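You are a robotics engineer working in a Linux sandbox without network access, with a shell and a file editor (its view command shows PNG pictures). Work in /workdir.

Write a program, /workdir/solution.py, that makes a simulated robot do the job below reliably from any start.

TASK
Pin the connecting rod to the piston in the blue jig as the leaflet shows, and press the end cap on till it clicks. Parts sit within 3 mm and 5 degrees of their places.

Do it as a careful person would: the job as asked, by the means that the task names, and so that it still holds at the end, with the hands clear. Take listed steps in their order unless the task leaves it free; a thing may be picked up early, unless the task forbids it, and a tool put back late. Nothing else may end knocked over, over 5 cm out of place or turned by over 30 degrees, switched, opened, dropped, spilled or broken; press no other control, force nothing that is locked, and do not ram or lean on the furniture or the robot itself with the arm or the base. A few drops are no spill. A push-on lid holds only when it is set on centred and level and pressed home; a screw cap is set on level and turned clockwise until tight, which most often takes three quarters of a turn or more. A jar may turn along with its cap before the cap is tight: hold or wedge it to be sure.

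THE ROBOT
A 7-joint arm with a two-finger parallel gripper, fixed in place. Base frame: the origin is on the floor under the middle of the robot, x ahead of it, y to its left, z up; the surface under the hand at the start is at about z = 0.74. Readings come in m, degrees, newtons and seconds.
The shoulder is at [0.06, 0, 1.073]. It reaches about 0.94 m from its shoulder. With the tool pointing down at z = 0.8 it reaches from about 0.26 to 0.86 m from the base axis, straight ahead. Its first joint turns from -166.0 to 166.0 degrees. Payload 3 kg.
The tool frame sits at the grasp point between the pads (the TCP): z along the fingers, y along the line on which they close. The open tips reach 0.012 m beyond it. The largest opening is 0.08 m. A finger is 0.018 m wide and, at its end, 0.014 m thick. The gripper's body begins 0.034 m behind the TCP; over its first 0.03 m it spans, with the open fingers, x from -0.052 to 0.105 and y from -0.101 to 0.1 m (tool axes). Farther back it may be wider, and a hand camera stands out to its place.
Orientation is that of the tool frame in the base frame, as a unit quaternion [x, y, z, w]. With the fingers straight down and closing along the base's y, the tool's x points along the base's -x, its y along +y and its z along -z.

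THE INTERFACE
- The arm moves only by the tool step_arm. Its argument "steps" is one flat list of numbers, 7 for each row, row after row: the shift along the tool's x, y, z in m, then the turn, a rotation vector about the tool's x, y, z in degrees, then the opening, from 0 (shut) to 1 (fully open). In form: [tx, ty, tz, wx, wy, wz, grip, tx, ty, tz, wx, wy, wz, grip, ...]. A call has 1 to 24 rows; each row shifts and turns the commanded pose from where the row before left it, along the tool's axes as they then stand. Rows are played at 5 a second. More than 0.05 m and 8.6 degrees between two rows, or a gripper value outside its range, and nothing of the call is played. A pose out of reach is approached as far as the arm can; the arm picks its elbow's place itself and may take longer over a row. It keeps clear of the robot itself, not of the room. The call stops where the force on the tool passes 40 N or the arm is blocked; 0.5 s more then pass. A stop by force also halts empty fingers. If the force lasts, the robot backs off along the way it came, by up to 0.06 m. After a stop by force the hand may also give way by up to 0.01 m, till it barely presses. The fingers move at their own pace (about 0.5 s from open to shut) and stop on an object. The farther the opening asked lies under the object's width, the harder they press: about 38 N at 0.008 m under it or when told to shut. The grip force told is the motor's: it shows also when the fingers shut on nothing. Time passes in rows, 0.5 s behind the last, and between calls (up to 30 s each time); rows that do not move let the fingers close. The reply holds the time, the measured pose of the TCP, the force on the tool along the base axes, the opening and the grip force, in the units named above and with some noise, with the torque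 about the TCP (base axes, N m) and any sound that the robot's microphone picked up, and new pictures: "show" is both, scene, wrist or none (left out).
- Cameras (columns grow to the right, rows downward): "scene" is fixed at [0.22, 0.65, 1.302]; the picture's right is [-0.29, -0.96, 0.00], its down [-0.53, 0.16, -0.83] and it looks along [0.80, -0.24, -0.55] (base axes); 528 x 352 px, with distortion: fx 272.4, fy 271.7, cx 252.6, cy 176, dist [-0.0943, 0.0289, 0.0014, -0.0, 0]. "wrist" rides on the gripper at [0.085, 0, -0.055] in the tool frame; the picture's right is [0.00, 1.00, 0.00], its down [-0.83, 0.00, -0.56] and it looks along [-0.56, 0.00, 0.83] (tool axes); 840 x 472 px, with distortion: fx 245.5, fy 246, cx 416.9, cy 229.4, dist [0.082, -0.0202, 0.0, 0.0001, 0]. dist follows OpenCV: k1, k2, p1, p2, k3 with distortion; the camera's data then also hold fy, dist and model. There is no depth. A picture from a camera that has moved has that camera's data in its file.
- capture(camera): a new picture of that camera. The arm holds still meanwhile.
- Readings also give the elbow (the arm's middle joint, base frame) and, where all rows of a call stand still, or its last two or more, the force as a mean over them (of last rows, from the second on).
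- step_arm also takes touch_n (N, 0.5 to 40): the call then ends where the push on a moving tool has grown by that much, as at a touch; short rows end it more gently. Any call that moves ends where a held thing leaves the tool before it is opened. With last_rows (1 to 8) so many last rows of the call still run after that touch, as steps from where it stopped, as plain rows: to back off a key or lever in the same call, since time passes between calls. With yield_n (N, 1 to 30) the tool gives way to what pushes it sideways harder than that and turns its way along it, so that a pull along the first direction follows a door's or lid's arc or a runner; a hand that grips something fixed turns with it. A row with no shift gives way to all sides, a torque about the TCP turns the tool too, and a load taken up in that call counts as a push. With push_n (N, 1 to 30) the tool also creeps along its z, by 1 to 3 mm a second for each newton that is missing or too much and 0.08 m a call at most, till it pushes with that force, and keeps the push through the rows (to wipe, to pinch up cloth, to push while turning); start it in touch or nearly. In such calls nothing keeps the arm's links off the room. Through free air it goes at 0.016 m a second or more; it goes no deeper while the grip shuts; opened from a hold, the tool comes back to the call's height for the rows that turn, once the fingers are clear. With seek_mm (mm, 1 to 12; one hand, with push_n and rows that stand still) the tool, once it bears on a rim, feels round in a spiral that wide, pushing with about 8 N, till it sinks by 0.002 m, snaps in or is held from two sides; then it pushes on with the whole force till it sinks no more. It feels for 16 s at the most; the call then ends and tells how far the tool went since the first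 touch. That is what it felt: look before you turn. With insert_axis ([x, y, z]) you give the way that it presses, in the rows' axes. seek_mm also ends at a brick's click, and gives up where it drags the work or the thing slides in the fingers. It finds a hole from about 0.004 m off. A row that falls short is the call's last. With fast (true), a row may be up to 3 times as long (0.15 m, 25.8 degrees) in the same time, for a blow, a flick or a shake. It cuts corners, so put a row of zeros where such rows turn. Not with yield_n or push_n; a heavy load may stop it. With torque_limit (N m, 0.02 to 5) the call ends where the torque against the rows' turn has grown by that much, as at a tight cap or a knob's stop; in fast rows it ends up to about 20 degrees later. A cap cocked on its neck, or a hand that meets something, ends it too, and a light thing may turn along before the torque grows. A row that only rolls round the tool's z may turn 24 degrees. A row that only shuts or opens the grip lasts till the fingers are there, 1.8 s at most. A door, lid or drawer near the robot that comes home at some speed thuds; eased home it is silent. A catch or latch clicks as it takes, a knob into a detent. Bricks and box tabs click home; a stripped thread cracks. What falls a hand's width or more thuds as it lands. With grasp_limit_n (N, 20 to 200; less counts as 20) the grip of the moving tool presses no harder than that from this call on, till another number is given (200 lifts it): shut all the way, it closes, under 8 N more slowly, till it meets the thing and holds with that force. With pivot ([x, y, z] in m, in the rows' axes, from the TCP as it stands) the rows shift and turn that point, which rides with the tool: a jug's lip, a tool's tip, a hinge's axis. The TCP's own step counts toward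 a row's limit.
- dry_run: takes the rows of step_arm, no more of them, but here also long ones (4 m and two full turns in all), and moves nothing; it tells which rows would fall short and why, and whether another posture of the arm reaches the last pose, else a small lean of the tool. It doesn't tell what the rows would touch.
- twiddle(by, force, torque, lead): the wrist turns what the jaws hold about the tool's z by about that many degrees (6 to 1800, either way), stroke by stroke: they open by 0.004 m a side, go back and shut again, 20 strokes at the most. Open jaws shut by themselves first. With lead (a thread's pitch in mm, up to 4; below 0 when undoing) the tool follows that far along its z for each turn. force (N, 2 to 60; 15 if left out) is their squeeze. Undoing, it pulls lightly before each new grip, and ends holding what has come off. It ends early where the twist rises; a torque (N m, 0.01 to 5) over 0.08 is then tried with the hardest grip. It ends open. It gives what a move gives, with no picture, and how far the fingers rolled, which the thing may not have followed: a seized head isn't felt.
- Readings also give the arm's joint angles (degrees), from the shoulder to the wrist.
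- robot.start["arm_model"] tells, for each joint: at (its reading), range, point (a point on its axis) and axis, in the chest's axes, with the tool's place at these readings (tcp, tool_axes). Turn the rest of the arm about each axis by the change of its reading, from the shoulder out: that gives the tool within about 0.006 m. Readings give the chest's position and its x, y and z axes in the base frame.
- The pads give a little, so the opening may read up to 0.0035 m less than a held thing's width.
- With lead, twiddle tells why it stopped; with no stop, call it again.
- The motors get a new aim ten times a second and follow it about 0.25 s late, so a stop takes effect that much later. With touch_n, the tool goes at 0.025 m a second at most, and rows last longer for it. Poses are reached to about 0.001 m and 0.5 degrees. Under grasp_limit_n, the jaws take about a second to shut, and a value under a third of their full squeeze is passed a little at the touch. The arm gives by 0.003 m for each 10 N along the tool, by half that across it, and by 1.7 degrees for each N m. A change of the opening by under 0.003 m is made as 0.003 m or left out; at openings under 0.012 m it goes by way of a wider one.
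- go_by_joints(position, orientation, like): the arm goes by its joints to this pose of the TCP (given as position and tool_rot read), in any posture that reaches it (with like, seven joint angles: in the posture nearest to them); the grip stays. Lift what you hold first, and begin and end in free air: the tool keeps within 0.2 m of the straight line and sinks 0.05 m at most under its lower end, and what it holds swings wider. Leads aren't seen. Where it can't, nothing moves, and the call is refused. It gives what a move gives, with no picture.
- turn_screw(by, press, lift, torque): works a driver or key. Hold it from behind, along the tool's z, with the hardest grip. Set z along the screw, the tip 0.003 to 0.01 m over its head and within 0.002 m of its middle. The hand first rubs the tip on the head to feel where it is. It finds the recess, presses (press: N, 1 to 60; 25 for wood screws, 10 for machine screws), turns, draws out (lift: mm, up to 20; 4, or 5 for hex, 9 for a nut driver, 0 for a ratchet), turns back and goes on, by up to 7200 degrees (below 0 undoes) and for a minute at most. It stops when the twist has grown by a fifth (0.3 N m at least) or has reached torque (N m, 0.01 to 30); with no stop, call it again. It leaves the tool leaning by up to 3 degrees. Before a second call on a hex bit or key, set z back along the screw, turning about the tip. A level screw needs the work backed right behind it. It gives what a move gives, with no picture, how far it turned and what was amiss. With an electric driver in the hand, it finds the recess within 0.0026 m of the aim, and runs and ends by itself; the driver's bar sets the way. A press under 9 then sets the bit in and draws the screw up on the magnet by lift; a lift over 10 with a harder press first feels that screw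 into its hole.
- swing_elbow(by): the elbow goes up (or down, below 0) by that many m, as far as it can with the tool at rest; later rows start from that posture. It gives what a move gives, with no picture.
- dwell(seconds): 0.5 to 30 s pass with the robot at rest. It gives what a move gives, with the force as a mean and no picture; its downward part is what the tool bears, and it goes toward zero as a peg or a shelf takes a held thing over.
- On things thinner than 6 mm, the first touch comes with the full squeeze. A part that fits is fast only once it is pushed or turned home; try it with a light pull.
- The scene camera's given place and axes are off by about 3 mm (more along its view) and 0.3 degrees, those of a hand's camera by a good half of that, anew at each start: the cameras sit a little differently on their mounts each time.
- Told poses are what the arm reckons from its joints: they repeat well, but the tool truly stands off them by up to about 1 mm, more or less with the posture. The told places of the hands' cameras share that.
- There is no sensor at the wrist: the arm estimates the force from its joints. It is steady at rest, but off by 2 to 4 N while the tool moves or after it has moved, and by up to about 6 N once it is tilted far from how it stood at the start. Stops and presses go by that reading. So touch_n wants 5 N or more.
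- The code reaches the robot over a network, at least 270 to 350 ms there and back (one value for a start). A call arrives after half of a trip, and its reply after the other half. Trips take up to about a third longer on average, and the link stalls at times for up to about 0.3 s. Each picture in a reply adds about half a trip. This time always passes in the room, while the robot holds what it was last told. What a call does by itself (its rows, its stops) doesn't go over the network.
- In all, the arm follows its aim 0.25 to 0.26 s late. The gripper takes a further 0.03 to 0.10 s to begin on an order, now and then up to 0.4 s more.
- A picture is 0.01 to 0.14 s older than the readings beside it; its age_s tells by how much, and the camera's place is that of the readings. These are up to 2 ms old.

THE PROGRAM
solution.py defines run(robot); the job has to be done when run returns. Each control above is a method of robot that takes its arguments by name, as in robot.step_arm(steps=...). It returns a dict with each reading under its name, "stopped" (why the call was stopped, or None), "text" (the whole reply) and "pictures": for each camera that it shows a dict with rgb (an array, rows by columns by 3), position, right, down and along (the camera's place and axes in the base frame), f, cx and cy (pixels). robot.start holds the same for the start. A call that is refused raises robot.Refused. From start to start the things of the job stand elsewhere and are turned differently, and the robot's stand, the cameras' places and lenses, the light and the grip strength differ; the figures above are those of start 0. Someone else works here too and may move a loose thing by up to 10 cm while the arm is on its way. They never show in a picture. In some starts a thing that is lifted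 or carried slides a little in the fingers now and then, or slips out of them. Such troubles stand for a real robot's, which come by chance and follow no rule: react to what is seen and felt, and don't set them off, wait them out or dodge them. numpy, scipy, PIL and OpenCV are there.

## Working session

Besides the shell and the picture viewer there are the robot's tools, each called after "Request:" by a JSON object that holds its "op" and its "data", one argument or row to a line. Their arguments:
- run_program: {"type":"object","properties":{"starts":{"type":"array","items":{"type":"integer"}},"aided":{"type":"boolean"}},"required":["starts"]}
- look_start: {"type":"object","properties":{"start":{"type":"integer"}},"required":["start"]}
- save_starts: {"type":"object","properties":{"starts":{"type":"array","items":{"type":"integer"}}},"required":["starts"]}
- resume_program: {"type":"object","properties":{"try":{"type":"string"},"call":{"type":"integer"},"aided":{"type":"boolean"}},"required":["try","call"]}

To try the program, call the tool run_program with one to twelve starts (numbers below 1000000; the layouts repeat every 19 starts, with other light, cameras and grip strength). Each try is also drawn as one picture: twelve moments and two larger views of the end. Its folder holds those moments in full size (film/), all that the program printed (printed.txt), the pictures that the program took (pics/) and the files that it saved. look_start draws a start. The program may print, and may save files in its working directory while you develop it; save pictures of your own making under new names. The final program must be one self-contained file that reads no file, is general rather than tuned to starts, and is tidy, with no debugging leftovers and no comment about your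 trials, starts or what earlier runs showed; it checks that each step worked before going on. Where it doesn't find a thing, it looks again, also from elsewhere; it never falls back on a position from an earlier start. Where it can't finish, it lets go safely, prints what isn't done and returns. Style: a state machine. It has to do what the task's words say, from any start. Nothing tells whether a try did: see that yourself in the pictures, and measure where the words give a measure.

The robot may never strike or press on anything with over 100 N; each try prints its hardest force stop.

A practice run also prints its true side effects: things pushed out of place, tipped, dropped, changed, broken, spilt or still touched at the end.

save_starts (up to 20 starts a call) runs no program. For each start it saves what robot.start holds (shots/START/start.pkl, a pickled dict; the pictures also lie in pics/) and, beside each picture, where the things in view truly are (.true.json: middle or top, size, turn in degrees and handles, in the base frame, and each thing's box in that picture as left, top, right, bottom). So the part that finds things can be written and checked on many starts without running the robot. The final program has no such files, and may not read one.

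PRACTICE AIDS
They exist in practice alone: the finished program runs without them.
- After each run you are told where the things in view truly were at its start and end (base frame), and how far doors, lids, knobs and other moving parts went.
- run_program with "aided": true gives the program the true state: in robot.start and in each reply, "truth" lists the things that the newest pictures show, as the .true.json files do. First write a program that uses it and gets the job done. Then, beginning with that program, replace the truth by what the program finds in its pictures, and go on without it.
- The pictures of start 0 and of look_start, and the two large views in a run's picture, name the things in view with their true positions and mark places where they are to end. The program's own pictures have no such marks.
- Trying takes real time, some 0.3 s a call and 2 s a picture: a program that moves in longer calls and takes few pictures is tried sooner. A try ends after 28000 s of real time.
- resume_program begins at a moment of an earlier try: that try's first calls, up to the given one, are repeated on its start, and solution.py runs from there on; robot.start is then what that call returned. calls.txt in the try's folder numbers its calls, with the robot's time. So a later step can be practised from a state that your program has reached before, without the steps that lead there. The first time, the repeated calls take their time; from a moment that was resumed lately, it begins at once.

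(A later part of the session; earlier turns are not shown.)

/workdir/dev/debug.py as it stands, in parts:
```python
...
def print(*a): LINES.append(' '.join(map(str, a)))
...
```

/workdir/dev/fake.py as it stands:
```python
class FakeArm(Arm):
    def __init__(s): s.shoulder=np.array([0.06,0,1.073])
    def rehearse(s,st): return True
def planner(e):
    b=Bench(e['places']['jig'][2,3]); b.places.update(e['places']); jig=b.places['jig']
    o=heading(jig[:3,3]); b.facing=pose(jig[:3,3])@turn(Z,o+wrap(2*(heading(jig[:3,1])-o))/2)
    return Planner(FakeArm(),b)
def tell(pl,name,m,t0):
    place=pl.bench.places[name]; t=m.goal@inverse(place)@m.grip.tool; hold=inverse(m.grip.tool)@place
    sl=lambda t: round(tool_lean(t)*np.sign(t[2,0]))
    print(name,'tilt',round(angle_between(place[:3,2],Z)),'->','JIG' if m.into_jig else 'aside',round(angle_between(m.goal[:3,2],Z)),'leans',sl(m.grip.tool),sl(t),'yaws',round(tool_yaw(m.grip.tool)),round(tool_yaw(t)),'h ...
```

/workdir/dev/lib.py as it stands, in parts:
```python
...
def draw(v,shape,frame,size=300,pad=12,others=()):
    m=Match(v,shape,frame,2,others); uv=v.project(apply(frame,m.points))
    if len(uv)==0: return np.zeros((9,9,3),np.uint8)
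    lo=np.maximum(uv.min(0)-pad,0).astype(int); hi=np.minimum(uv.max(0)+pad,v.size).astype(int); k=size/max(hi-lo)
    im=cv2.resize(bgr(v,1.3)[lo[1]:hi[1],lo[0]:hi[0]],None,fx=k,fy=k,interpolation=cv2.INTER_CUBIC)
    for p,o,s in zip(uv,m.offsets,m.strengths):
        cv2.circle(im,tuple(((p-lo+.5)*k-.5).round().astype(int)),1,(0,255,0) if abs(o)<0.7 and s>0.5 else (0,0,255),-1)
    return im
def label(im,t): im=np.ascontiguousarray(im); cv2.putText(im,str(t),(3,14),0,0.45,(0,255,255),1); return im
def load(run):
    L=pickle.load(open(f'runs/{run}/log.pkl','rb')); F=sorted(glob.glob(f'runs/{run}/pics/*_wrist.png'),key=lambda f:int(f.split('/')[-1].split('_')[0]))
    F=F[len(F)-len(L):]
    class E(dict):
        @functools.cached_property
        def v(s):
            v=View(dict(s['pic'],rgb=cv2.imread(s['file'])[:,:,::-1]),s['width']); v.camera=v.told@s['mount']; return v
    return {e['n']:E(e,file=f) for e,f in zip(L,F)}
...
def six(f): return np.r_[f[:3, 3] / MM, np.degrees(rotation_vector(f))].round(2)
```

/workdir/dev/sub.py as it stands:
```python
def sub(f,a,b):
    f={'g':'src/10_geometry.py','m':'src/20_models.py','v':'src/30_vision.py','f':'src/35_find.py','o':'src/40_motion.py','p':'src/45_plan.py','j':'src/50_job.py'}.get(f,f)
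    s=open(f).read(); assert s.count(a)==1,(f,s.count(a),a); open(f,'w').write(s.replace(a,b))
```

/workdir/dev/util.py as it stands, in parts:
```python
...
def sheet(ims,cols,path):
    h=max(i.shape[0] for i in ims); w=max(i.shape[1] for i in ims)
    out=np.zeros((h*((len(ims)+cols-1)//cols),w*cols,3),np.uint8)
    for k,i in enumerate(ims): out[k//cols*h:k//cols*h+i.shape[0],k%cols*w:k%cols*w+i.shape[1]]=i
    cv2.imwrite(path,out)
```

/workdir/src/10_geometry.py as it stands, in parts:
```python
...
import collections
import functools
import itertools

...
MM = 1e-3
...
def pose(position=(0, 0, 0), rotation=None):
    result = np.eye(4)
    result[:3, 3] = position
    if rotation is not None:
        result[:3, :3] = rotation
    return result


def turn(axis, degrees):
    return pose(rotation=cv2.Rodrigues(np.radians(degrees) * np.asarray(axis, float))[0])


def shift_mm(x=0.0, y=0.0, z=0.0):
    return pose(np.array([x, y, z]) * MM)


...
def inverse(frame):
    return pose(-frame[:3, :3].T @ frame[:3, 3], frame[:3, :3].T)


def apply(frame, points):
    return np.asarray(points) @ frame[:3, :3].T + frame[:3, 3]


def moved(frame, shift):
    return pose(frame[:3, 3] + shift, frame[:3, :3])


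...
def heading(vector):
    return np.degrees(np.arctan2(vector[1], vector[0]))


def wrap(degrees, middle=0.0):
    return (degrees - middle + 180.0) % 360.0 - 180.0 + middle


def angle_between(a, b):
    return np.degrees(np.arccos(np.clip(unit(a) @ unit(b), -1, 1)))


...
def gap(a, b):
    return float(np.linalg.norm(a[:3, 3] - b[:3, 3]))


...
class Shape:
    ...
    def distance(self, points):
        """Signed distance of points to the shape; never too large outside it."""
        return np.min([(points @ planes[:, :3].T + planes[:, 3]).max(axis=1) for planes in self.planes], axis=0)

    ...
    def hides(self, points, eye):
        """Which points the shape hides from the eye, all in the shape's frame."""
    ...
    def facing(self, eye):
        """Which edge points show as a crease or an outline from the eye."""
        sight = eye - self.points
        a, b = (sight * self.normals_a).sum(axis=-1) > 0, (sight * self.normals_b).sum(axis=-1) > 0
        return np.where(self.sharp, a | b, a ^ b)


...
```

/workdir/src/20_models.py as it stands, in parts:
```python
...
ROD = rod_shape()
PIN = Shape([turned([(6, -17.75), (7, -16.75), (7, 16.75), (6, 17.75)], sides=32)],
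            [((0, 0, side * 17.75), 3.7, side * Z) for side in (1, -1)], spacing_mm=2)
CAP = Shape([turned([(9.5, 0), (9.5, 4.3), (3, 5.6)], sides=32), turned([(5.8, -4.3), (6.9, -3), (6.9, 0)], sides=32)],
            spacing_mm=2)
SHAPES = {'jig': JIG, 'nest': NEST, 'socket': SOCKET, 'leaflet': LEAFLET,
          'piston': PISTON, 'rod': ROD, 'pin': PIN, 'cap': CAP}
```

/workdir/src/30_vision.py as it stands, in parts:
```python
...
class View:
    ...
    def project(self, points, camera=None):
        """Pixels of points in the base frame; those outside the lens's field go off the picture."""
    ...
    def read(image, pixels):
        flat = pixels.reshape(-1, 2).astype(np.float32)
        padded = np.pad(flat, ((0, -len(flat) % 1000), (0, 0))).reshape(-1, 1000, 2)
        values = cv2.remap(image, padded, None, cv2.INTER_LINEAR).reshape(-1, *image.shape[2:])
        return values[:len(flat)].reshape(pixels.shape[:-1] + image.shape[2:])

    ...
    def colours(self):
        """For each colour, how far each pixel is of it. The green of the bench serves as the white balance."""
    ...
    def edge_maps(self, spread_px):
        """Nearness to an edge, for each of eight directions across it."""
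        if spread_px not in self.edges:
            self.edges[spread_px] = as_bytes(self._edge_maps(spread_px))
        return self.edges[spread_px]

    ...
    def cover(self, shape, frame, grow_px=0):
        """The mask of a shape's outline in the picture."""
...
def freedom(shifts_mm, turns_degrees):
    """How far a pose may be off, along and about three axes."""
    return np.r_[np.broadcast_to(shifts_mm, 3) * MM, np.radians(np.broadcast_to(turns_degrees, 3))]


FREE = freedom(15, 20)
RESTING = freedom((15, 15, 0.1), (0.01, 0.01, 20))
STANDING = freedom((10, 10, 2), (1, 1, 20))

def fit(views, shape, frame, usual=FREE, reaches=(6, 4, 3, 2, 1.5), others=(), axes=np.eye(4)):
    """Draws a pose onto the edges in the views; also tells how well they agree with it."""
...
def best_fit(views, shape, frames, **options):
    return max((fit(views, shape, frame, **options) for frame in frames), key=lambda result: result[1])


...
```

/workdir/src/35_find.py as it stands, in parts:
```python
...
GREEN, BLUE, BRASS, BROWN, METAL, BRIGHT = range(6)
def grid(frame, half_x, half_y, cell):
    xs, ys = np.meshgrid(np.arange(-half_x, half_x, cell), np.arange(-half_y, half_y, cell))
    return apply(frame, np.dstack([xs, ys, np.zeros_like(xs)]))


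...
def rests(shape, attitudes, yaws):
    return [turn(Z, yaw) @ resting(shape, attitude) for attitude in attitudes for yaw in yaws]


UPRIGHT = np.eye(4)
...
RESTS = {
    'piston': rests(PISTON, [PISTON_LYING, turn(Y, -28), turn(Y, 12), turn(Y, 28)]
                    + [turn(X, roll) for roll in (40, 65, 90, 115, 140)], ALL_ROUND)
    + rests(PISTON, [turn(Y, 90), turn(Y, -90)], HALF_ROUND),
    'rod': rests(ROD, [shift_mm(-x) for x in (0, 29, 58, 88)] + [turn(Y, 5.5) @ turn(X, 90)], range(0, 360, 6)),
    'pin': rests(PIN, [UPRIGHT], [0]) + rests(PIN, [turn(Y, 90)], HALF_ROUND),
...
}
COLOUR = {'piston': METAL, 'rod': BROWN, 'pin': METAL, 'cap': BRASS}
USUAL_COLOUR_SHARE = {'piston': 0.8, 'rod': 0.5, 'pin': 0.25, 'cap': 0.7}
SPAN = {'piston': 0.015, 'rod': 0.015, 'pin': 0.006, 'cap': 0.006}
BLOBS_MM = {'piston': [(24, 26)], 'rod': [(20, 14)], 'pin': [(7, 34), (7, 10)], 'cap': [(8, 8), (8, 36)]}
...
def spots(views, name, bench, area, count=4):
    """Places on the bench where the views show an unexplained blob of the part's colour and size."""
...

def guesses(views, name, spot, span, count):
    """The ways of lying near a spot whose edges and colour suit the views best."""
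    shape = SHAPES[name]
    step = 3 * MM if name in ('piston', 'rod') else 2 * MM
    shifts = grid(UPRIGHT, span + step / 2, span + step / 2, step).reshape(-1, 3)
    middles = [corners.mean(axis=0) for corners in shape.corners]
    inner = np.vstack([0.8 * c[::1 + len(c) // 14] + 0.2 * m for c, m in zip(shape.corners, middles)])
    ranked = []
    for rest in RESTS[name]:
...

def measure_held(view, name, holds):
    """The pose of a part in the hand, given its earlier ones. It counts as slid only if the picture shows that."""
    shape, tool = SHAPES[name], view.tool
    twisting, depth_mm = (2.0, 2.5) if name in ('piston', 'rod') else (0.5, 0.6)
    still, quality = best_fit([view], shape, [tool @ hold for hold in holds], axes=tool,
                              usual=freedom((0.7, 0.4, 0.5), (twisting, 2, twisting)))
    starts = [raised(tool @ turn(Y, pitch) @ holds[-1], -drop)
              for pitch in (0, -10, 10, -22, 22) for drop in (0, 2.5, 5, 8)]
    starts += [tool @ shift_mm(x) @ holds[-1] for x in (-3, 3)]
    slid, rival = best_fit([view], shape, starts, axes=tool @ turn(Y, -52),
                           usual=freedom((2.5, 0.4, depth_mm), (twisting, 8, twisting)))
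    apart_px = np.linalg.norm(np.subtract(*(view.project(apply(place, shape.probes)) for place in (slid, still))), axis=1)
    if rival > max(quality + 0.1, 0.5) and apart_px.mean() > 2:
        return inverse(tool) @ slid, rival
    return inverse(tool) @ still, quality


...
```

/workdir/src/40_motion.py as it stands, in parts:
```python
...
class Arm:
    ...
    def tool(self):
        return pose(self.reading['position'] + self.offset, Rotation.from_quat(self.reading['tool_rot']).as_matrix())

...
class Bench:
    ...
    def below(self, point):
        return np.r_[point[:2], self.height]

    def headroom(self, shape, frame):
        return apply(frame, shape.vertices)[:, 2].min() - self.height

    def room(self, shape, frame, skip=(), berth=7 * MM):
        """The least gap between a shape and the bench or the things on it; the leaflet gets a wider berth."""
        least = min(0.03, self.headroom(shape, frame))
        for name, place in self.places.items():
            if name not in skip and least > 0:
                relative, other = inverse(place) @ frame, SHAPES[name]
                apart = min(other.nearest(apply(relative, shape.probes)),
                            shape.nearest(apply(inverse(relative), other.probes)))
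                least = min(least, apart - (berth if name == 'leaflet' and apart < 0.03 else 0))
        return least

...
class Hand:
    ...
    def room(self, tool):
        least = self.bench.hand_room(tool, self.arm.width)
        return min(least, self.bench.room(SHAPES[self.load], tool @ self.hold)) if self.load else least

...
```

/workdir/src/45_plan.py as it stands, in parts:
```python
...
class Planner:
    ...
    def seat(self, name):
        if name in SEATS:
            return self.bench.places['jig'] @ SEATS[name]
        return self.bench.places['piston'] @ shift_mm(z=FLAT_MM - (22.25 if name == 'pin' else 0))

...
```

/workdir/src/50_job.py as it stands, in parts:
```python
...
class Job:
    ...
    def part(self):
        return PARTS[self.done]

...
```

```bash
cd /workdir; cat > dev/x.py <<'E'
exec(open('dev/lib.py').read())
ims=[]
for run in ('017_start1','017_start9'):
    L=load(run)
    ns=[n for n in L if L[n]['state']=='locate:pin' and L[n]['truth'].get('piston pin',{}).get('tilt')==90]
    for a,b in list(zip(ns[::2],ns[1::2]))[1:8]:
        vs=[L[a].v,L[b].v]; t=L[b]['truth']['piston pin']; z0=L[b]['places']['jig'][2,3]
        spot=np.r_[t['centre'][:2],z0]
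        G=guesses(vs,'pin',spot,0.012,6); out=[]
        for us in (FREE,STANDING,freedom((10,10,0.3),(0.3,0.3,20))):
            f,q=best_fit(vs,PIN,G,usual=us)
            out+=[f'{q:.2f}',((f[:3,3]-t['centre'])/MM).round(1),round(angle_between(f[:3,2],Z)),round(heading(f[:3,2]))%180,'|']
        print(run,a,t['yaw'],*out)
        if len(ims)<12: ims+=[draw(v,PIN,f,300) for v in vs]
sheet(ims,4,'pics/a.png')
E
python dev/x.py
```

```text
017_start1 121 145.0 0.52 [ 1.3  3.3 -3.5] 89 53 | 0.51 [ 0.9  1.9 -1.9] 90 54 | 0.50 [ 0.8  0.7 -0.5] 90 53 |
017_start1 147 101.0 0.44 [ 0.9 -0.7 -0.3] 89 179 | 0.43 [ 0.9 -0.7 -0.4] 90 0 | 0.43 [ 0.9 -0.6 -0.4] 90 179 |
017_start1 176 101.0 0.48 [ 0.2  0.9 -0.8] 90 10 | 0.47 [ 0.2  0.8 -0.8] 90 10 | 0.48 [ 0.3  0.7 -0.5] 90 10 |
017_start1 208 98.0 0.45 [ 0.6 -0.4 -0.4] 90 9 | 0.47 [ 0.6 -0.3 -0.4] 90 8 | 0.47 [ 0.6 -0.3 -0.4] 90 8 |
017_start1 240 93.0 0.55 [ 0.5 -1.8 -1.5] 89 2 | 0.54 [ 0.4 -1.8 -1.3] 90 2 | 0.52 [ 0.5 -2.1 -0.6] 90 2 |
017_start1 264 93.0 0.42 [ 0.4 -3.6  0.2] 90 26 | 0.43 [ 0.4 -3.6  0.1] 90 26 | 0.42 [ 0.4 -3.5 -0.2] 90 26 |
017_start1 292 96.0 0.44 [ 0.6 -1.1 -0.6] 92 1 | 0.43 [ 0.5 -1.2 -0.4] 90 1 | 0.44 [ 0.6 -1.2 -0.4] 90 1 |
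017_start9 166 90.0 0.80 [-0.2 -0.3  0.8] 90 1 | 0.79 [-0.2 -0.3  0.8] 90 1 | 0.73 [ 0.1  0.5 -0.4] 90 0 |
017_start9 170 90.0 0.57 [ 0.4  0.6 -0.4] 93 179 | 0.75 [-0.1  0.8 -0.1] 90 0 | 0.74 [-0.1  0.8 -0.2] 90 0 |
017_start9 193 -145.0 0.61 [-0.8  0.5 -1.1] 90 125 | 0.61 [-0.7  0.5 -1. ] 90 124 | 0.60 [-0.8  0.5 -0.6] 90 124 |
```

View /workdir/pics/a.png

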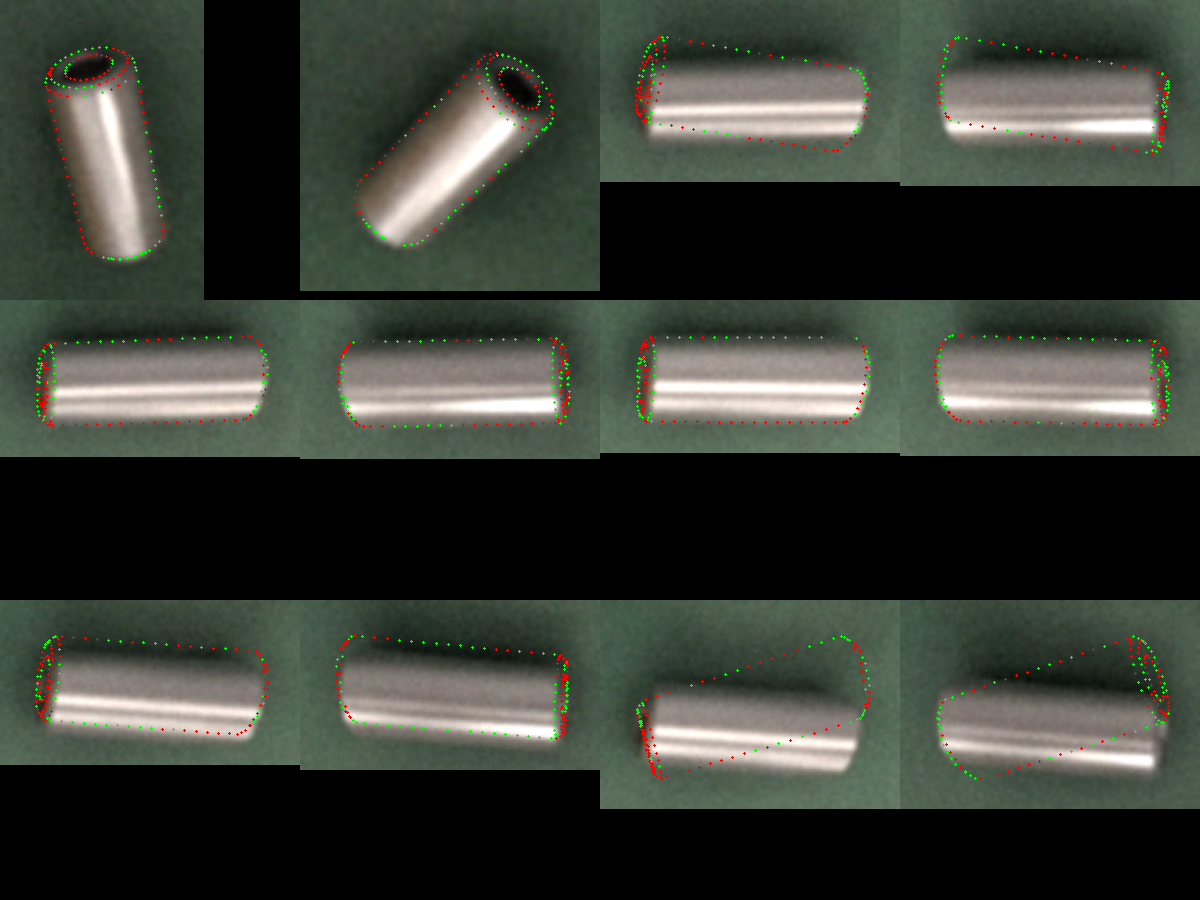

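```bash
cd /workdir; cat > dev/x.py <<'E'
exec(open('dev/lib.py').read())
L=load('017_start1'); ims=[]
for n in (134,159,161,188,191,193,197,220,225,276,304,346):
    e=L[n]; v=e.v; t=e['truth']['piston pin']; f=v.tool@e['hold']
    print(n,((f[:3,3]-t['centre'])/MM).round(1),round(angle_between(f[:3,2],Z)),t['tilt'])
    ims.append(label(draw(v,PIN,f,300,25),n))
sheet(ims,4,'pics/a.png')
E
python dev/x.py
```

```text
134 [ 2.   1.5 -1.4] 87 90
159 [ 0.6 -0.6 -1.3] 90 90
161 [ 0.9 -0.6  0.2] 180 1
188 [ 2.  -0.2 -0. ] 83 90
191 [1.6 0.1 1.2] 0 172
193 [ 0.6 -0.3  0.7] 0 172
197 [-2.9 -0.9  2.9] 83 102
220 [ 1.7 -0.6 -0.7] 83 90
225 [ 0.8 -0.2  0.8] 0 172
276 [-1.1 -1.  -1.6] 98 90
304 [4.1 0.3 0.5] 92 90
346 [ 1.1 -0.1 -2.6] 96 89
```

View /workdir/pics/a.png

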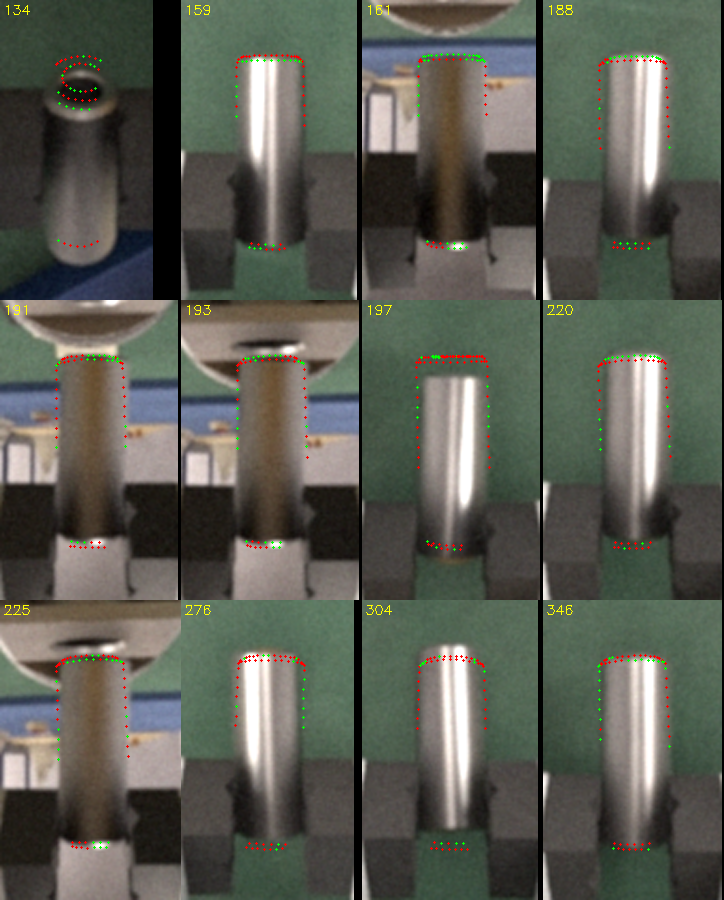

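```bash
cd /workdir; python - <<'E'
exec(open('dev/sub.py').read())
s=open('src/35_find.py').read()
a=s.index("def guesses("); b=s.index("def measure_held(")
s=s[:a]+'''def guesses(views, name, spot, span, attitudes):
    """The ways of lying near a spot, each with how well its edges and colour suit the views; the best first."""
    shape = SHAPES[name]
    step = 3 * MM if name in ('piston', 'rod') else 2 * MM
    shifts = grid(UPRIGHT, span + step / 2, span + step / 2, step).reshape(-1, 3)
    middles = [corners.mean(axis=0) for corners in shape.corners]
    inner = np.vstack([0.8 * c[::1 + len(c) // 14] + 0.2 * m for c, m in zip(shape.corners, middles)])
    ranked = []
    for rest in attitudes:
        frame, edges, length, colour, seen = moved(rest, spot), 0, 0, 0, 0
        for view in views:
            eye = apply(inverse(frame), view.eye)
            index = np.flatnonzero(shape.facing(eye))[::2]
            index = index[~shape.hides(shape.points[index], eye)]
            points = apply(frame, shape.points[index])
            pixels = view.project(points)
            along = view.project(points + shape.lengths[index, None] * shape.tangents[index] @ frame[:3, :3].T) - pixels
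            bins = np.round(np.arctan2(along[:, 0], -along[:, 1]) * 8 / np.pi).astype(int) % 8
            slide = (view.project(frame[:3, 3] + shifts) - view.project(frame[:3, 3]))[:, None]
            u, v = np.clip(pixels + slide, 0, view.size - 1).round().astype(int).transpose(2, 0, 1)
            weight = np.linalg.norm(along, axis=1) * view.read(view.open, pixels + slide)
            spread = max(1, round(0.45 * step * view.focal[0] / np.linalg.norm(view.eye - spot)))
            edges = edges + (view.edge_maps(spread)[bins, v, u] / 255 * weight).sum(axis=1)
            length = length + weight.sum(axis=1)
            pixels = view.project(apply(frame, inner)) + slide
            colour = colour + (view.colour(pixels, COLOUR[name]) * view.read(view.open, pixels)).sum(axis=1)
            seen = seen + view.read(view.open, pixels).sum(axis=1)
        standing_pin = name == 'pin' and abs(rest[2, 2]) > 0.9
        score = edges / (length + 20) + 0.5 * (0.6 if standing_pin else colour / (seen + 3))
        ranked.append((score.max(), moved(frame, shifts[score.argmax()])))
    return sorted(ranked, key=lambda item: -item[0])


def best_views(views, point, count):
    """The nearest views that show a point."""
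    def shows(view):
        around = point + 0.012 * np.array([X, -X, Y, -Y, Z, -Z])
        return view.read(view.open, view.project(around)).mean() > 0.6

    return sorted(filter(shows, views), key=lambda view: np.linalg.norm(view.eye - point))[:count]


def colour_shares(views, name, place):
    """The shares of a part's colour inside its outline and just outside it."""
    totals = np.zeros((2, 2))
    for view in views:
        inside = view.cover(SHAPES[name], place)
        around = cv2.dilate(inside, np.ones((9, 9), np.uint8)) - inside
        totals += [(cv2.sumElems(mask * view.colours[COLOUR[name]])[0] / 255, cv2.sumElems(mask)[0])
                   for mask in (inside * view.open, around * view.open)]
    return totals[:, 0] / (totals[:, 1] + 1)


NEAR_MISSES = {
    'piston': [shift_mm(x) for x in (-4, 4)] + [turn(X, roll) for roll in range(18, 180, 18)]
    + [turn(axis, degrees) for axis in (Y, Z) for degrees in (-8, 8)],
    'rod': [shift_mm(x, 0, z) for x, z in ((-4, 0), (4, 0), (0, -3), (0, 3))] + [turn(Y, -6), turn(Y, 6)],
    'pin': [shift_mm(y=-2), shift_mm(y=2), shift_mm(z=-3), shift_mm(z=3), turn(X, -8), turn(X, 8)],
    'cap': [shift_mm(z=-2), shift_mm(z=2)],
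}
Sighting = collections.namedtuple('Sighting', 'place quality score')


def polish(views, name, frames, bench):
    """The best fit from these poses, and from the poses that are easily taken for it."""
    shape, others = SHAPES[name], bench.others(name)

    def sighting(start):
        square = name in ('pin', 'cap') and not 0.05 < abs(start[2, 2]) < 0.99
        place, quality = fit(views, shape, start, SQUARE if square else FREE, others=others)
        inside, around = colour_shares(views, name, place)
        sunk_mm = max(0.0, -1 - bench.headroom(shape, place) / MM)
        return Sighting(place, quality, quality + 0.6 * (inside - around) - 0.03 * sunk_mm)

    def best_of(starts):
        return max(map(sighting, starts), key=lambda item: item.score)

    best = best_of(frames)
    for _ in range(3):
        other = best_of([best.place @ miss for miss in NEAR_MISSES[name]])
        if other.score < best.score + 0.02:
            break
        best = other
    if name == 'cap':
        # A cap on its head has an upright cap's outline and the stem's edges besides.
        best = max(best, sighting(best.place @ shift_mm(z=4.3) @ turn(X, 180)),
                   key=lambda item: item.quality * (1.25 if item.place[2, 2] < -0.7 else 1))
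    return best


def recognise(views, name, spot, span, bench):
    """The part that lies near a spot, if any view shows the spot."""
    views = best_views(views, spot + 0.02 * Z, 3)
    ranked = guesses(views, name, spot, span, RESTS[name]) if views else []
    return [polish(views, name, [frame for _, frame in ranked[:6]], bench)] if views else []


def recognise_perched(views, name, bench):
    """The best matches for a part that has fallen onto the jig or the nest."""
    span, ranked = SPAN[name] + 2 * MM, []
    for fixture in ('jig', 'nest'):
        counts = np.ceil(SHAPES[fixture].high[:2] / (2 * span))
        for steps in itertools.product(*(np.arange(-count, count + 1) for count in counts)):
            point = apply(bench.places[fixture], np.r_[steps, 0] * 2 * span)
            spot = bench.support(point, BLOBS_MM[name][0][0] * MM, name)
            near = best_views(views, spot + 0.01 * Z, 3)
            patch = grid(pose(spot + 0.01 * Z), span, span, 2 * MM)
            coloured = [view.colour(view.project(patch), COLOUR[name]).max() > 0.5 for view in near]
            if spot[2] > bench.height and sum(coloured) > 1:
                ranked += [(*guess, near) for guess in guesses(near, name, spot, span, RESTS[name] + ASKEW[name])[:2]]
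    clear = (item for item in sorted(ranked, key=lambda item: -item[0])
             if bench.room(SHAPES[name], item[1], (name,), berth=0) > -10 * MM)
    return [polish(near, name, [frame], bench) for _, frame, near in itertools.islice(clear, 10)]


def colour_merit(views, name, place):
    """From 0 to 1, how far the views show a part's outline filled with as much of its colour as is usual."""
    return min(1.0, colour_shares(views, name, place)[0] / USUAL_COLOUR_SHARE[name])


def merit_of(views, name, bench, sighting):
    """How much a fit is to be believed: by its edges, by its colour, and by being clear of other things."""
    if bench.room(SHAPES[name], sighting.place, (name,), berth=0) < -4 * MM:
        return 0.0
    return sighting.quality * colour_merit(views, name, sighting.place)


def leads(views, name, bench, fallen=False):
    """Poses at which the views seem to show a part, the likeliest first."""
    sightings = recognise_perched(views, name, bench) if fallen else []
    for spot in spots(views, name, bench, (bench.facing, 0.4, 0.55)):
        sightings += recognise(views, name, spot, SPAN[name], bench)
    found = [(merit_of(views, name, bench, sighting), sighting.place) for sighting in sightings]
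    found = sorted((item for item in found if item[0] > 0.25), key=lambda item: -item[0])
    return [place for rank, (merit, place) in enumerate(found)
            if merit > 0.7 * found[0][0] and all(gap(place, other) > 0.015 for _, other in found[:rank])]


'''+s[b:]
open('src/35_find.py','w').write(s)
sub('f',"COLOUR = {'piston'","""ASKEW = {
    'piston': [],
    'rod': [turn(Z, yaw) @ shift_mm(z=8) @ turn(Y, pitch) @ shift_mm(-x)
            for yaw in range(0, 360, 8) for x, pitch in ((0, 20), (44, 18), (44, -18), (88, -20))],
    'pin': rests(PIN, [turn(Y, 65), turn(Y, 35)], range(0, 360, 20)),
    'cap': rests(CAP, [turn(Y, 25), turn(Y, 150)], range(0, 360, 30)),
}
COLOUR = {'piston'""")
sub('v',"STANDING = freedom((10, 10, 2), (1, 1, 20))","SQUARE = freedom((10, 10, 1), (0.5, 0.5, 20))")
sub('o',"""    def headroom(self""",'''    def support(self, point, radius, skip):
        """The point under a ball that is lowered onto the things over a point, or onto the bench."""
        column = self.below(point) + np.arange(0, 0.08, MM)[:, None] * Z
        apart = np.min([shape.distance(apply(inverse(place), column + radius * Z))
                        for shape, place in self.others(skip, 'leaflet')], axis=0)
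        return column[np.flatnonzero(apart < radius).max(initial=0)]

    def headroom(self''')
E
cat > dev/x.py <<'E'
exec(open('dev/lib.py').read())
exec(open('dev/fake.py').read())
ims=[]
for run in ('017_start1','017_start9'):
    L=load(run)
    ns=[n for n in L if L[n]['state']=='locate:pin' and L[n]['truth'].get('piston pin',{}).get('tilt')==90]
    for a,b in list(zip(ns[::2],ns[1::2]))[1:8]:
        vs=[L[a].v,L[b].v]; t=L[b]['truth']['piston pin']; B=planner(L[b]).bench
        r=recognise(vs,'pin',B.below(t['centre']),0.012,B)[0]; f=r.place
        print(run,a,(t['yaw']+90)%180,round(r.quality,2),round(r.score,2),((f[:3,3]-t['centre'])/MM).round(1),round(angle_between(f[:3,2],Z)),round(heading(f[:3,2]))%180)
        if len(ims)<12: ims+=[draw(v,PIN,f,300) for v in vs]
sheet(ims,4,'pics/a.png')
E
python dev/x.py
```

```text
017_start1 121 55.0 0.51 1.03 [ 0.8  1.5 -1.4] 90 53
017_start1 147 11.0 0.35 0.81 [ 0.9  0.2 -0.7] 90 14
017_start1 176 11.0 0.49 1.01 [ 0.2  0.8 -0.7] 90 10
017_start1 208 8.0 0.47 0.99 [ 0.6 -0.3 -0.4] 90 8
017_start1 240 3.0 0.36 0.84 [ 0.3  0.9 -0. ] 90 177
017_start1 264 3.0 0.41 0.85 [ 0.1  1.5 -0.1] 90 175
017_start1 292 6.0 0.44 0.84 [ 0.6 -1.3 -0.3] 90 1Traceback (most recent call last):
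  File "/workdir/dev/x.py", line 9, in <module>
    r=recognise(vs,'pin',B.below(t['centre']),0.012,B)[0]; f=r.place
      ~~~~~~~~~~~~~~~~~~~~~~~~~~~~~~~~~~~~~~~~~~~~~~~~^^^
IndexError: list index out of range
```

```bash
cd /workdir; cat > dev/x.py <<'E'
exec(open('dev/lib.py').read())
exec(open('dev/fake.py').read())
import copy
def sil(v):
    s=copy.copy(v); s.tones=np.dstack([np.float32(v.colours[METAL])/255+1]*3); return s
ims=[]
for run in ('017_start1','017_start9'):
    L=load(run)
    ns=[n for n in L if L[n]['state']=='locate:pin' and L[n]['truth'].get('piston pin',{}).get('tilt')==90]
    for a,b in list(zip(ns[::2],ns[1::2]))[1:11]:
        vs=[L[a].v,L[b].v]; t=L[b]['truth']['piston pin']; B=planner(L[b]).bench
        R=recognise(vs,'pin',B.below(t['centre']),0.012,B)
        if not R: continue
        out=[]
        for V in ([sil(v) for v in vs],vs+[sil(v) for v in vs]):
            f,q=fit(V,PIN,R[0].place,SQUARE)
            out+=[round(q,2),((f[:3,3]-t['centre'])/MM).round(1),round(wrap(2*(heading(f[:3,2])-t['yaw']-90))/2),'|']
        print(run,a,*out)
        if len(ims)<12: s=sil(vs[0]); s.rgb=np.uint8((s.tones-1)*200); ims+=[draw(vs[0],PIN,f,300),draw(s,PIN,f,300)]
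sheet(ims,4,'pics/a.png')
E
python dev/x.py
```

```text
017_start1 121 0.52 [ 1.   1.2 -0.1] -1 | 0.49 [ 0.9  1.  -0.7] -1 |
017_start1 147 0.46 [0.9 0.5 0.1] 0 | 0.39 [ 0.8  0.6 -0.1] -1 |
017_start1 176 0.56 [0.3 0.7 0. ] -1 | 0.51 [ 0.3  0.8 -0.2] -1 |
017_start1 208 0.51 [ 0.5 -0.3  0.2] 0 | 0.48 [ 0.6 -0.3  0. ] 0 |
017_start1 240 0.48 [0.2 0.2 0.1] -1 | 0.45 [ 0.3  0.2 -0.1] -1 |
017_start1 264 0.5 [0.  0.  0.3] -1 | 0.41 [0.1 0.3 0.2] -2 |
017_start1 292 0.47 [ 0.3 -0.3  0.2] 0 | 0.5 [ 0.4 -0.2  0. ] 0 |
017_start1 322 0.57 [-0.1 -0.1  0.2] -1 | 0.46 [ 0.1 -0.1  0. ] 0 |
017_start1 357 0.52 [-0.3 -0.2 -0.1] 0 | 0.45 [-0.1 -0.  -0.3] 1 |
017_start9 170 0.62 [-0.3  0.7  0.7] 0 | 0.65 [-0.2  0.8  0.3] 0 |
017_start9 193 0.47 [-0.3  0.7 -0.3] 0 | 0.51 [-0.6  0.6 -0.3] 0 |
```

View /workdir/pics/a.png

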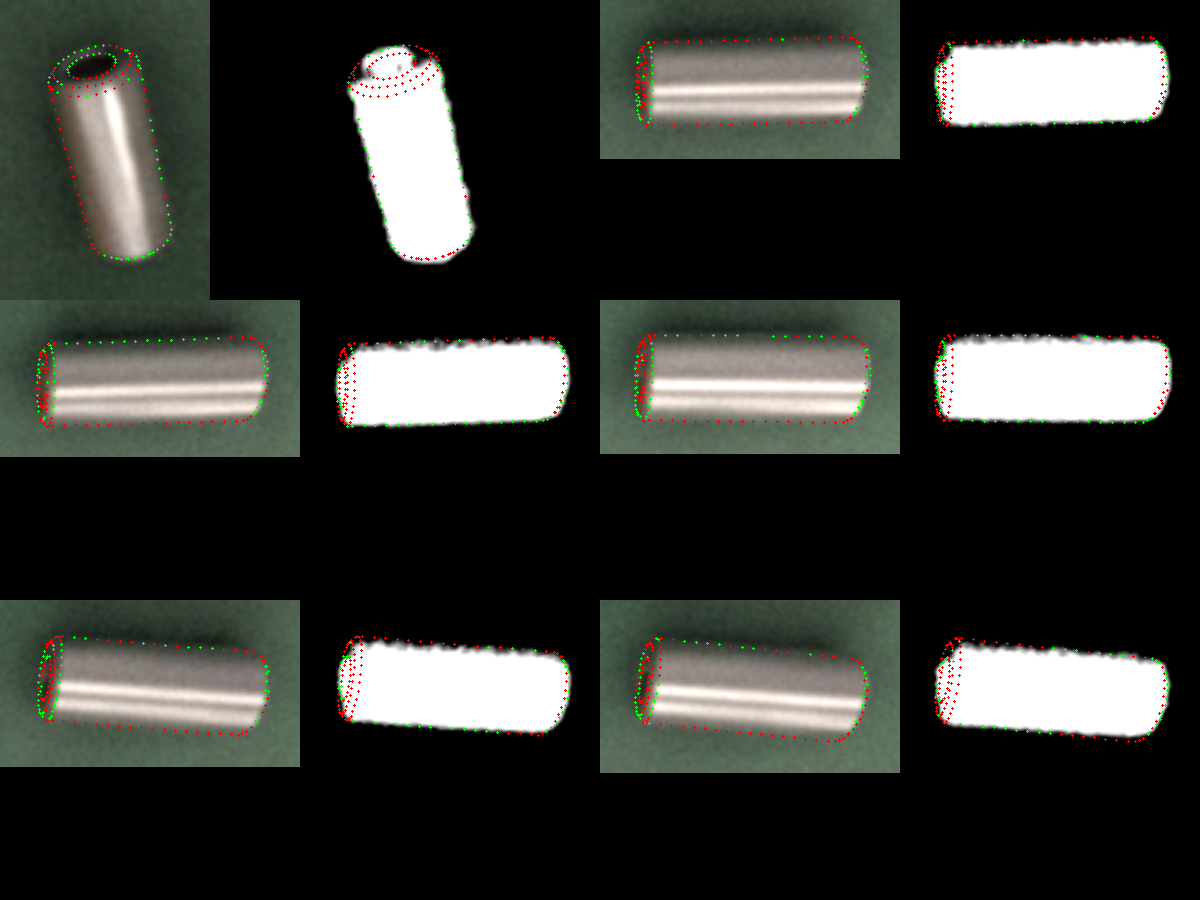

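```bash
cd /workdir; python - <<'E'
exec(open('dev/sub.py').read())
s=open('src/35_find.py').read()
a=s.index("Sighting = collections"); b=s.index("    best = best_of(frames)")
s=s[:a]+'''Sighting = collections.namedtuple('Sighting', 'place quality score merit')


def sight(views, name, start, usual, bench):
    """Fits a part. Its score ranks rival poses; its merit tells how far the part is there at all.

    The highlights on a fallen pin pass for edges, so its outline by colour is fitted as well.
    """
    outlines = [view.outlines(METAL) for view in views if name == 'pin' and abs(start[2, 2]) < 0.9]
    place, quality = fit(views + outlines, SHAPES[name], start, usual, others=bench.others(name))
    inside, around = colour_shares(views, name, place)
    sunk_mm = max(0.0, -1 - bench.room(SHAPES[name], place, (name,), berth=0) / MM)
    merit = (quality + 0.5 * max(0.0, inside - around - 0.5)) * min(1.0, inside / USUAL_COLOUR_SHARE[name])
    return Sighting(place, quality, quality + 0.6 * (inside - around) - 0.03 * sunk_mm, merit * (sunk_mm < 4))


def polish(views, name, frames, bench):
    """The best fit from these poses, and from the poses that are easily taken for it."""
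    def sighting(start):
        square = name in ('pin', 'cap') and not 0.05 < abs(start[2, 2]) < 0.99
        return sight(views, name, start, SQUARE if square else FREE, bench)

    def best_of(starts):
        return max(map(sighting, starts), key=lambda item: item.score)

'''+s[b:]
a=s.index("def colour_merit("); b=s.index("def leads(")
s=s[:a]+s[b:]
open('src/35_find.py','w').write(s)
sub('f',"""    found = [(merit_of(views, name, bench, sighting), sighting.place) for sighting in sightings]
    found = sorted((item for item in found if item[0] > 0.25), key=lambda item: -item[0])
    return [place for rank, (merit, place) in enumerate(found)
            if merit > 0.7 * found[0][0] and all(gap(place, other) > 0.015 for _, other in found[:rank])]
""","""    found = sorted((item for item in sightings if item.merit > 0.25), key=lambda item: -item.merit)
    return [item.place for rank, item in enumerate(found) if item.merit > 0.7 * found[0].merit
            and all(gap(item.place, other.place) > 0.015 for other in found[:rank])]
""")
sub('v',"""    @functools.cached_property
    def light(self):""",'''    def outlines(self, which):
        """This view with nothing but one colour to tell things apart."""
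        plain = copy.copy(self)
        plain.tones = np.dstack([1 + self.colours[which] / np.float32(255)] * 3)
        return plain

    @functools.cached_property
    def light(self):''')
sub('g',"import functools\n","import copy\nimport functools\n")
sub('o',"""            if name not in skip and least > 0:""","""            if name not in skip and least > -5 * MM:""")
E
cat > dev/x.py <<'E'
exec(open('dev/lib.py').read())
exec(open('dev/fake.py').read())
ims=[]
for run in ('017_start3','017_start1','017_start5','017_start9','015_start8','015_start10'):
    L=load(run)
    ns=[n for n in L if L[n]['state'].startswith('check_rod')]
    for a,b in list(zip(ns[::2],ns[1::2]))[:4]:
        vs=[L[a].v,L[b].v]; t=L[b]['truth']['connecting rod']; pl=planner(L[b]); B=pl.bench; seat=pl.seat('rod')
        R=[sight(vs,'rod',seat@shift_mm(-x),freedom((3,3,1),(1,1,3)),B) for x in range(0,40,3)]
        r=max(R,key=lambda r:r.score)
        print(run,a,'true x',round(apply(inverse(seat),t['centre'])[0]/MM-39.7,1),'at seat',np.round(R[0][1:],2),'best',np.round(r[1:],2),six(inverse(seat)@r.place),np.round(colour_shares(vs,'rod',r.place),2))
        if len(ims)<8: ims+=[draw(v,ROD,r.place,400,others=B.others('rod')) for v in vs]
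sheet(ims,3,'pics/a.png')
E
python dev/x.py
```

```text
017_start3 107 true x 0.7 at seat [0.61 0.31 0.  ] best [0.61 0.31 0.  ] [ 0.05  0.03  0.53  0.04 -0.59  1.  ] [0.66 0.34]
017_start3 143 true x -12.3 at seat [0.36 0.08 0.  ] best [0.73 0.46 0.  ] [-13.05   0.55   0.02   0.83  -0.22   0.32] [0.7  0.31]
017_start3 178 true x -10.3 at seat [0.4  0.12 0.  ] best [0.75 0.49 0.  ] [-10.99  -0.09   0.09   1.42  -0.03   0.23] [0.7  0.31]
017_start3 201 true x -10.3 at seat [0.4  0.13 0.  ] best [0.75 0.49 0.  ] [-10.98  -0.05   0.21   1.46   0.58  -0.1 ] [0.7  0.31]
017_start1 88 true x -0.4 at seat [0.71 0.49 0.  ] best [0.71 0.49 0.  ] [-1.1   0.4   0.25  1.18  0.5  -0.62] [0.67 0.27]
017_start1 113 true x -0.4 at seat [0.7  0.49 0.  ] best [0.7  0.49 0.  ] [-1.09  0.36  0.15  0.71  0.23 -0.54] [0.67 0.27]
017_start1 143 true x -0.4 at seat [0.7  0.48 0.  ] best [0.7  0.48 0.  ] [-1.3   0.52  0.29  1.09  0.49 -0.68] [0.67 0.27]
017_start1 172 true x -0.4 at seat [0.71 0.5  0.  ] best [0.71 0.5  0.  ] [-1.18  0.26  0.14  0.99  0.4  -0.69] [0.67 0.27]
017_start5 109 true x 0.4 at seat [0.75 0.51 0.  ] best [0.75 0.51 0.  ] [ 0.04  1.24 -0.59  1.19  0.98 -0.47] [0.69 0.32]
017_start5 132 true x 0.4 at seat [0.77 0.53 0.  ] best [0.77 0.53 0.  ] [-0.15  0.93 -0.47  1.01 -0.24  0.08] [0.68 0.29]
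017_start9 134 true x -0.5 at seat [0.75 0.5  0.  ] best [0.75 0.5  0.  ] [ 0.01  0.16  0.23  1.01 -0.41 -0.04] [0.71 0.33]
017_start9 158 true x -0.5 at seat [0.76 0.51 0.  ] best [0.76 0.51 0.  ] [ 0.05  0.02 -0.05  0.94 -0.4   0.01] [0.72 0.35]
017_start9 189 true x -0.5 at seat [0.76 0.51 0.  ] best [0.76 0.51 0.  ] [-0.07 -0.01 -0.05  1.22 -0.01 -0.19] [0.71 0.34]
015_start8 83 true x 0.3 at seat [0.74 0.52 0.  ] best [0.74 0.52 0.  ] [-0.48  0.31  0.07  1.58  1.   -0.16] [0.68 0.27]
015_start10 138 true x -0.5 at seat [0.77 0.52 0.  ] best [0.77 0.52 0.  ] [-0.24  0.69  0.08  0.83  0.29 -0.44] [0.65 0.28]
```

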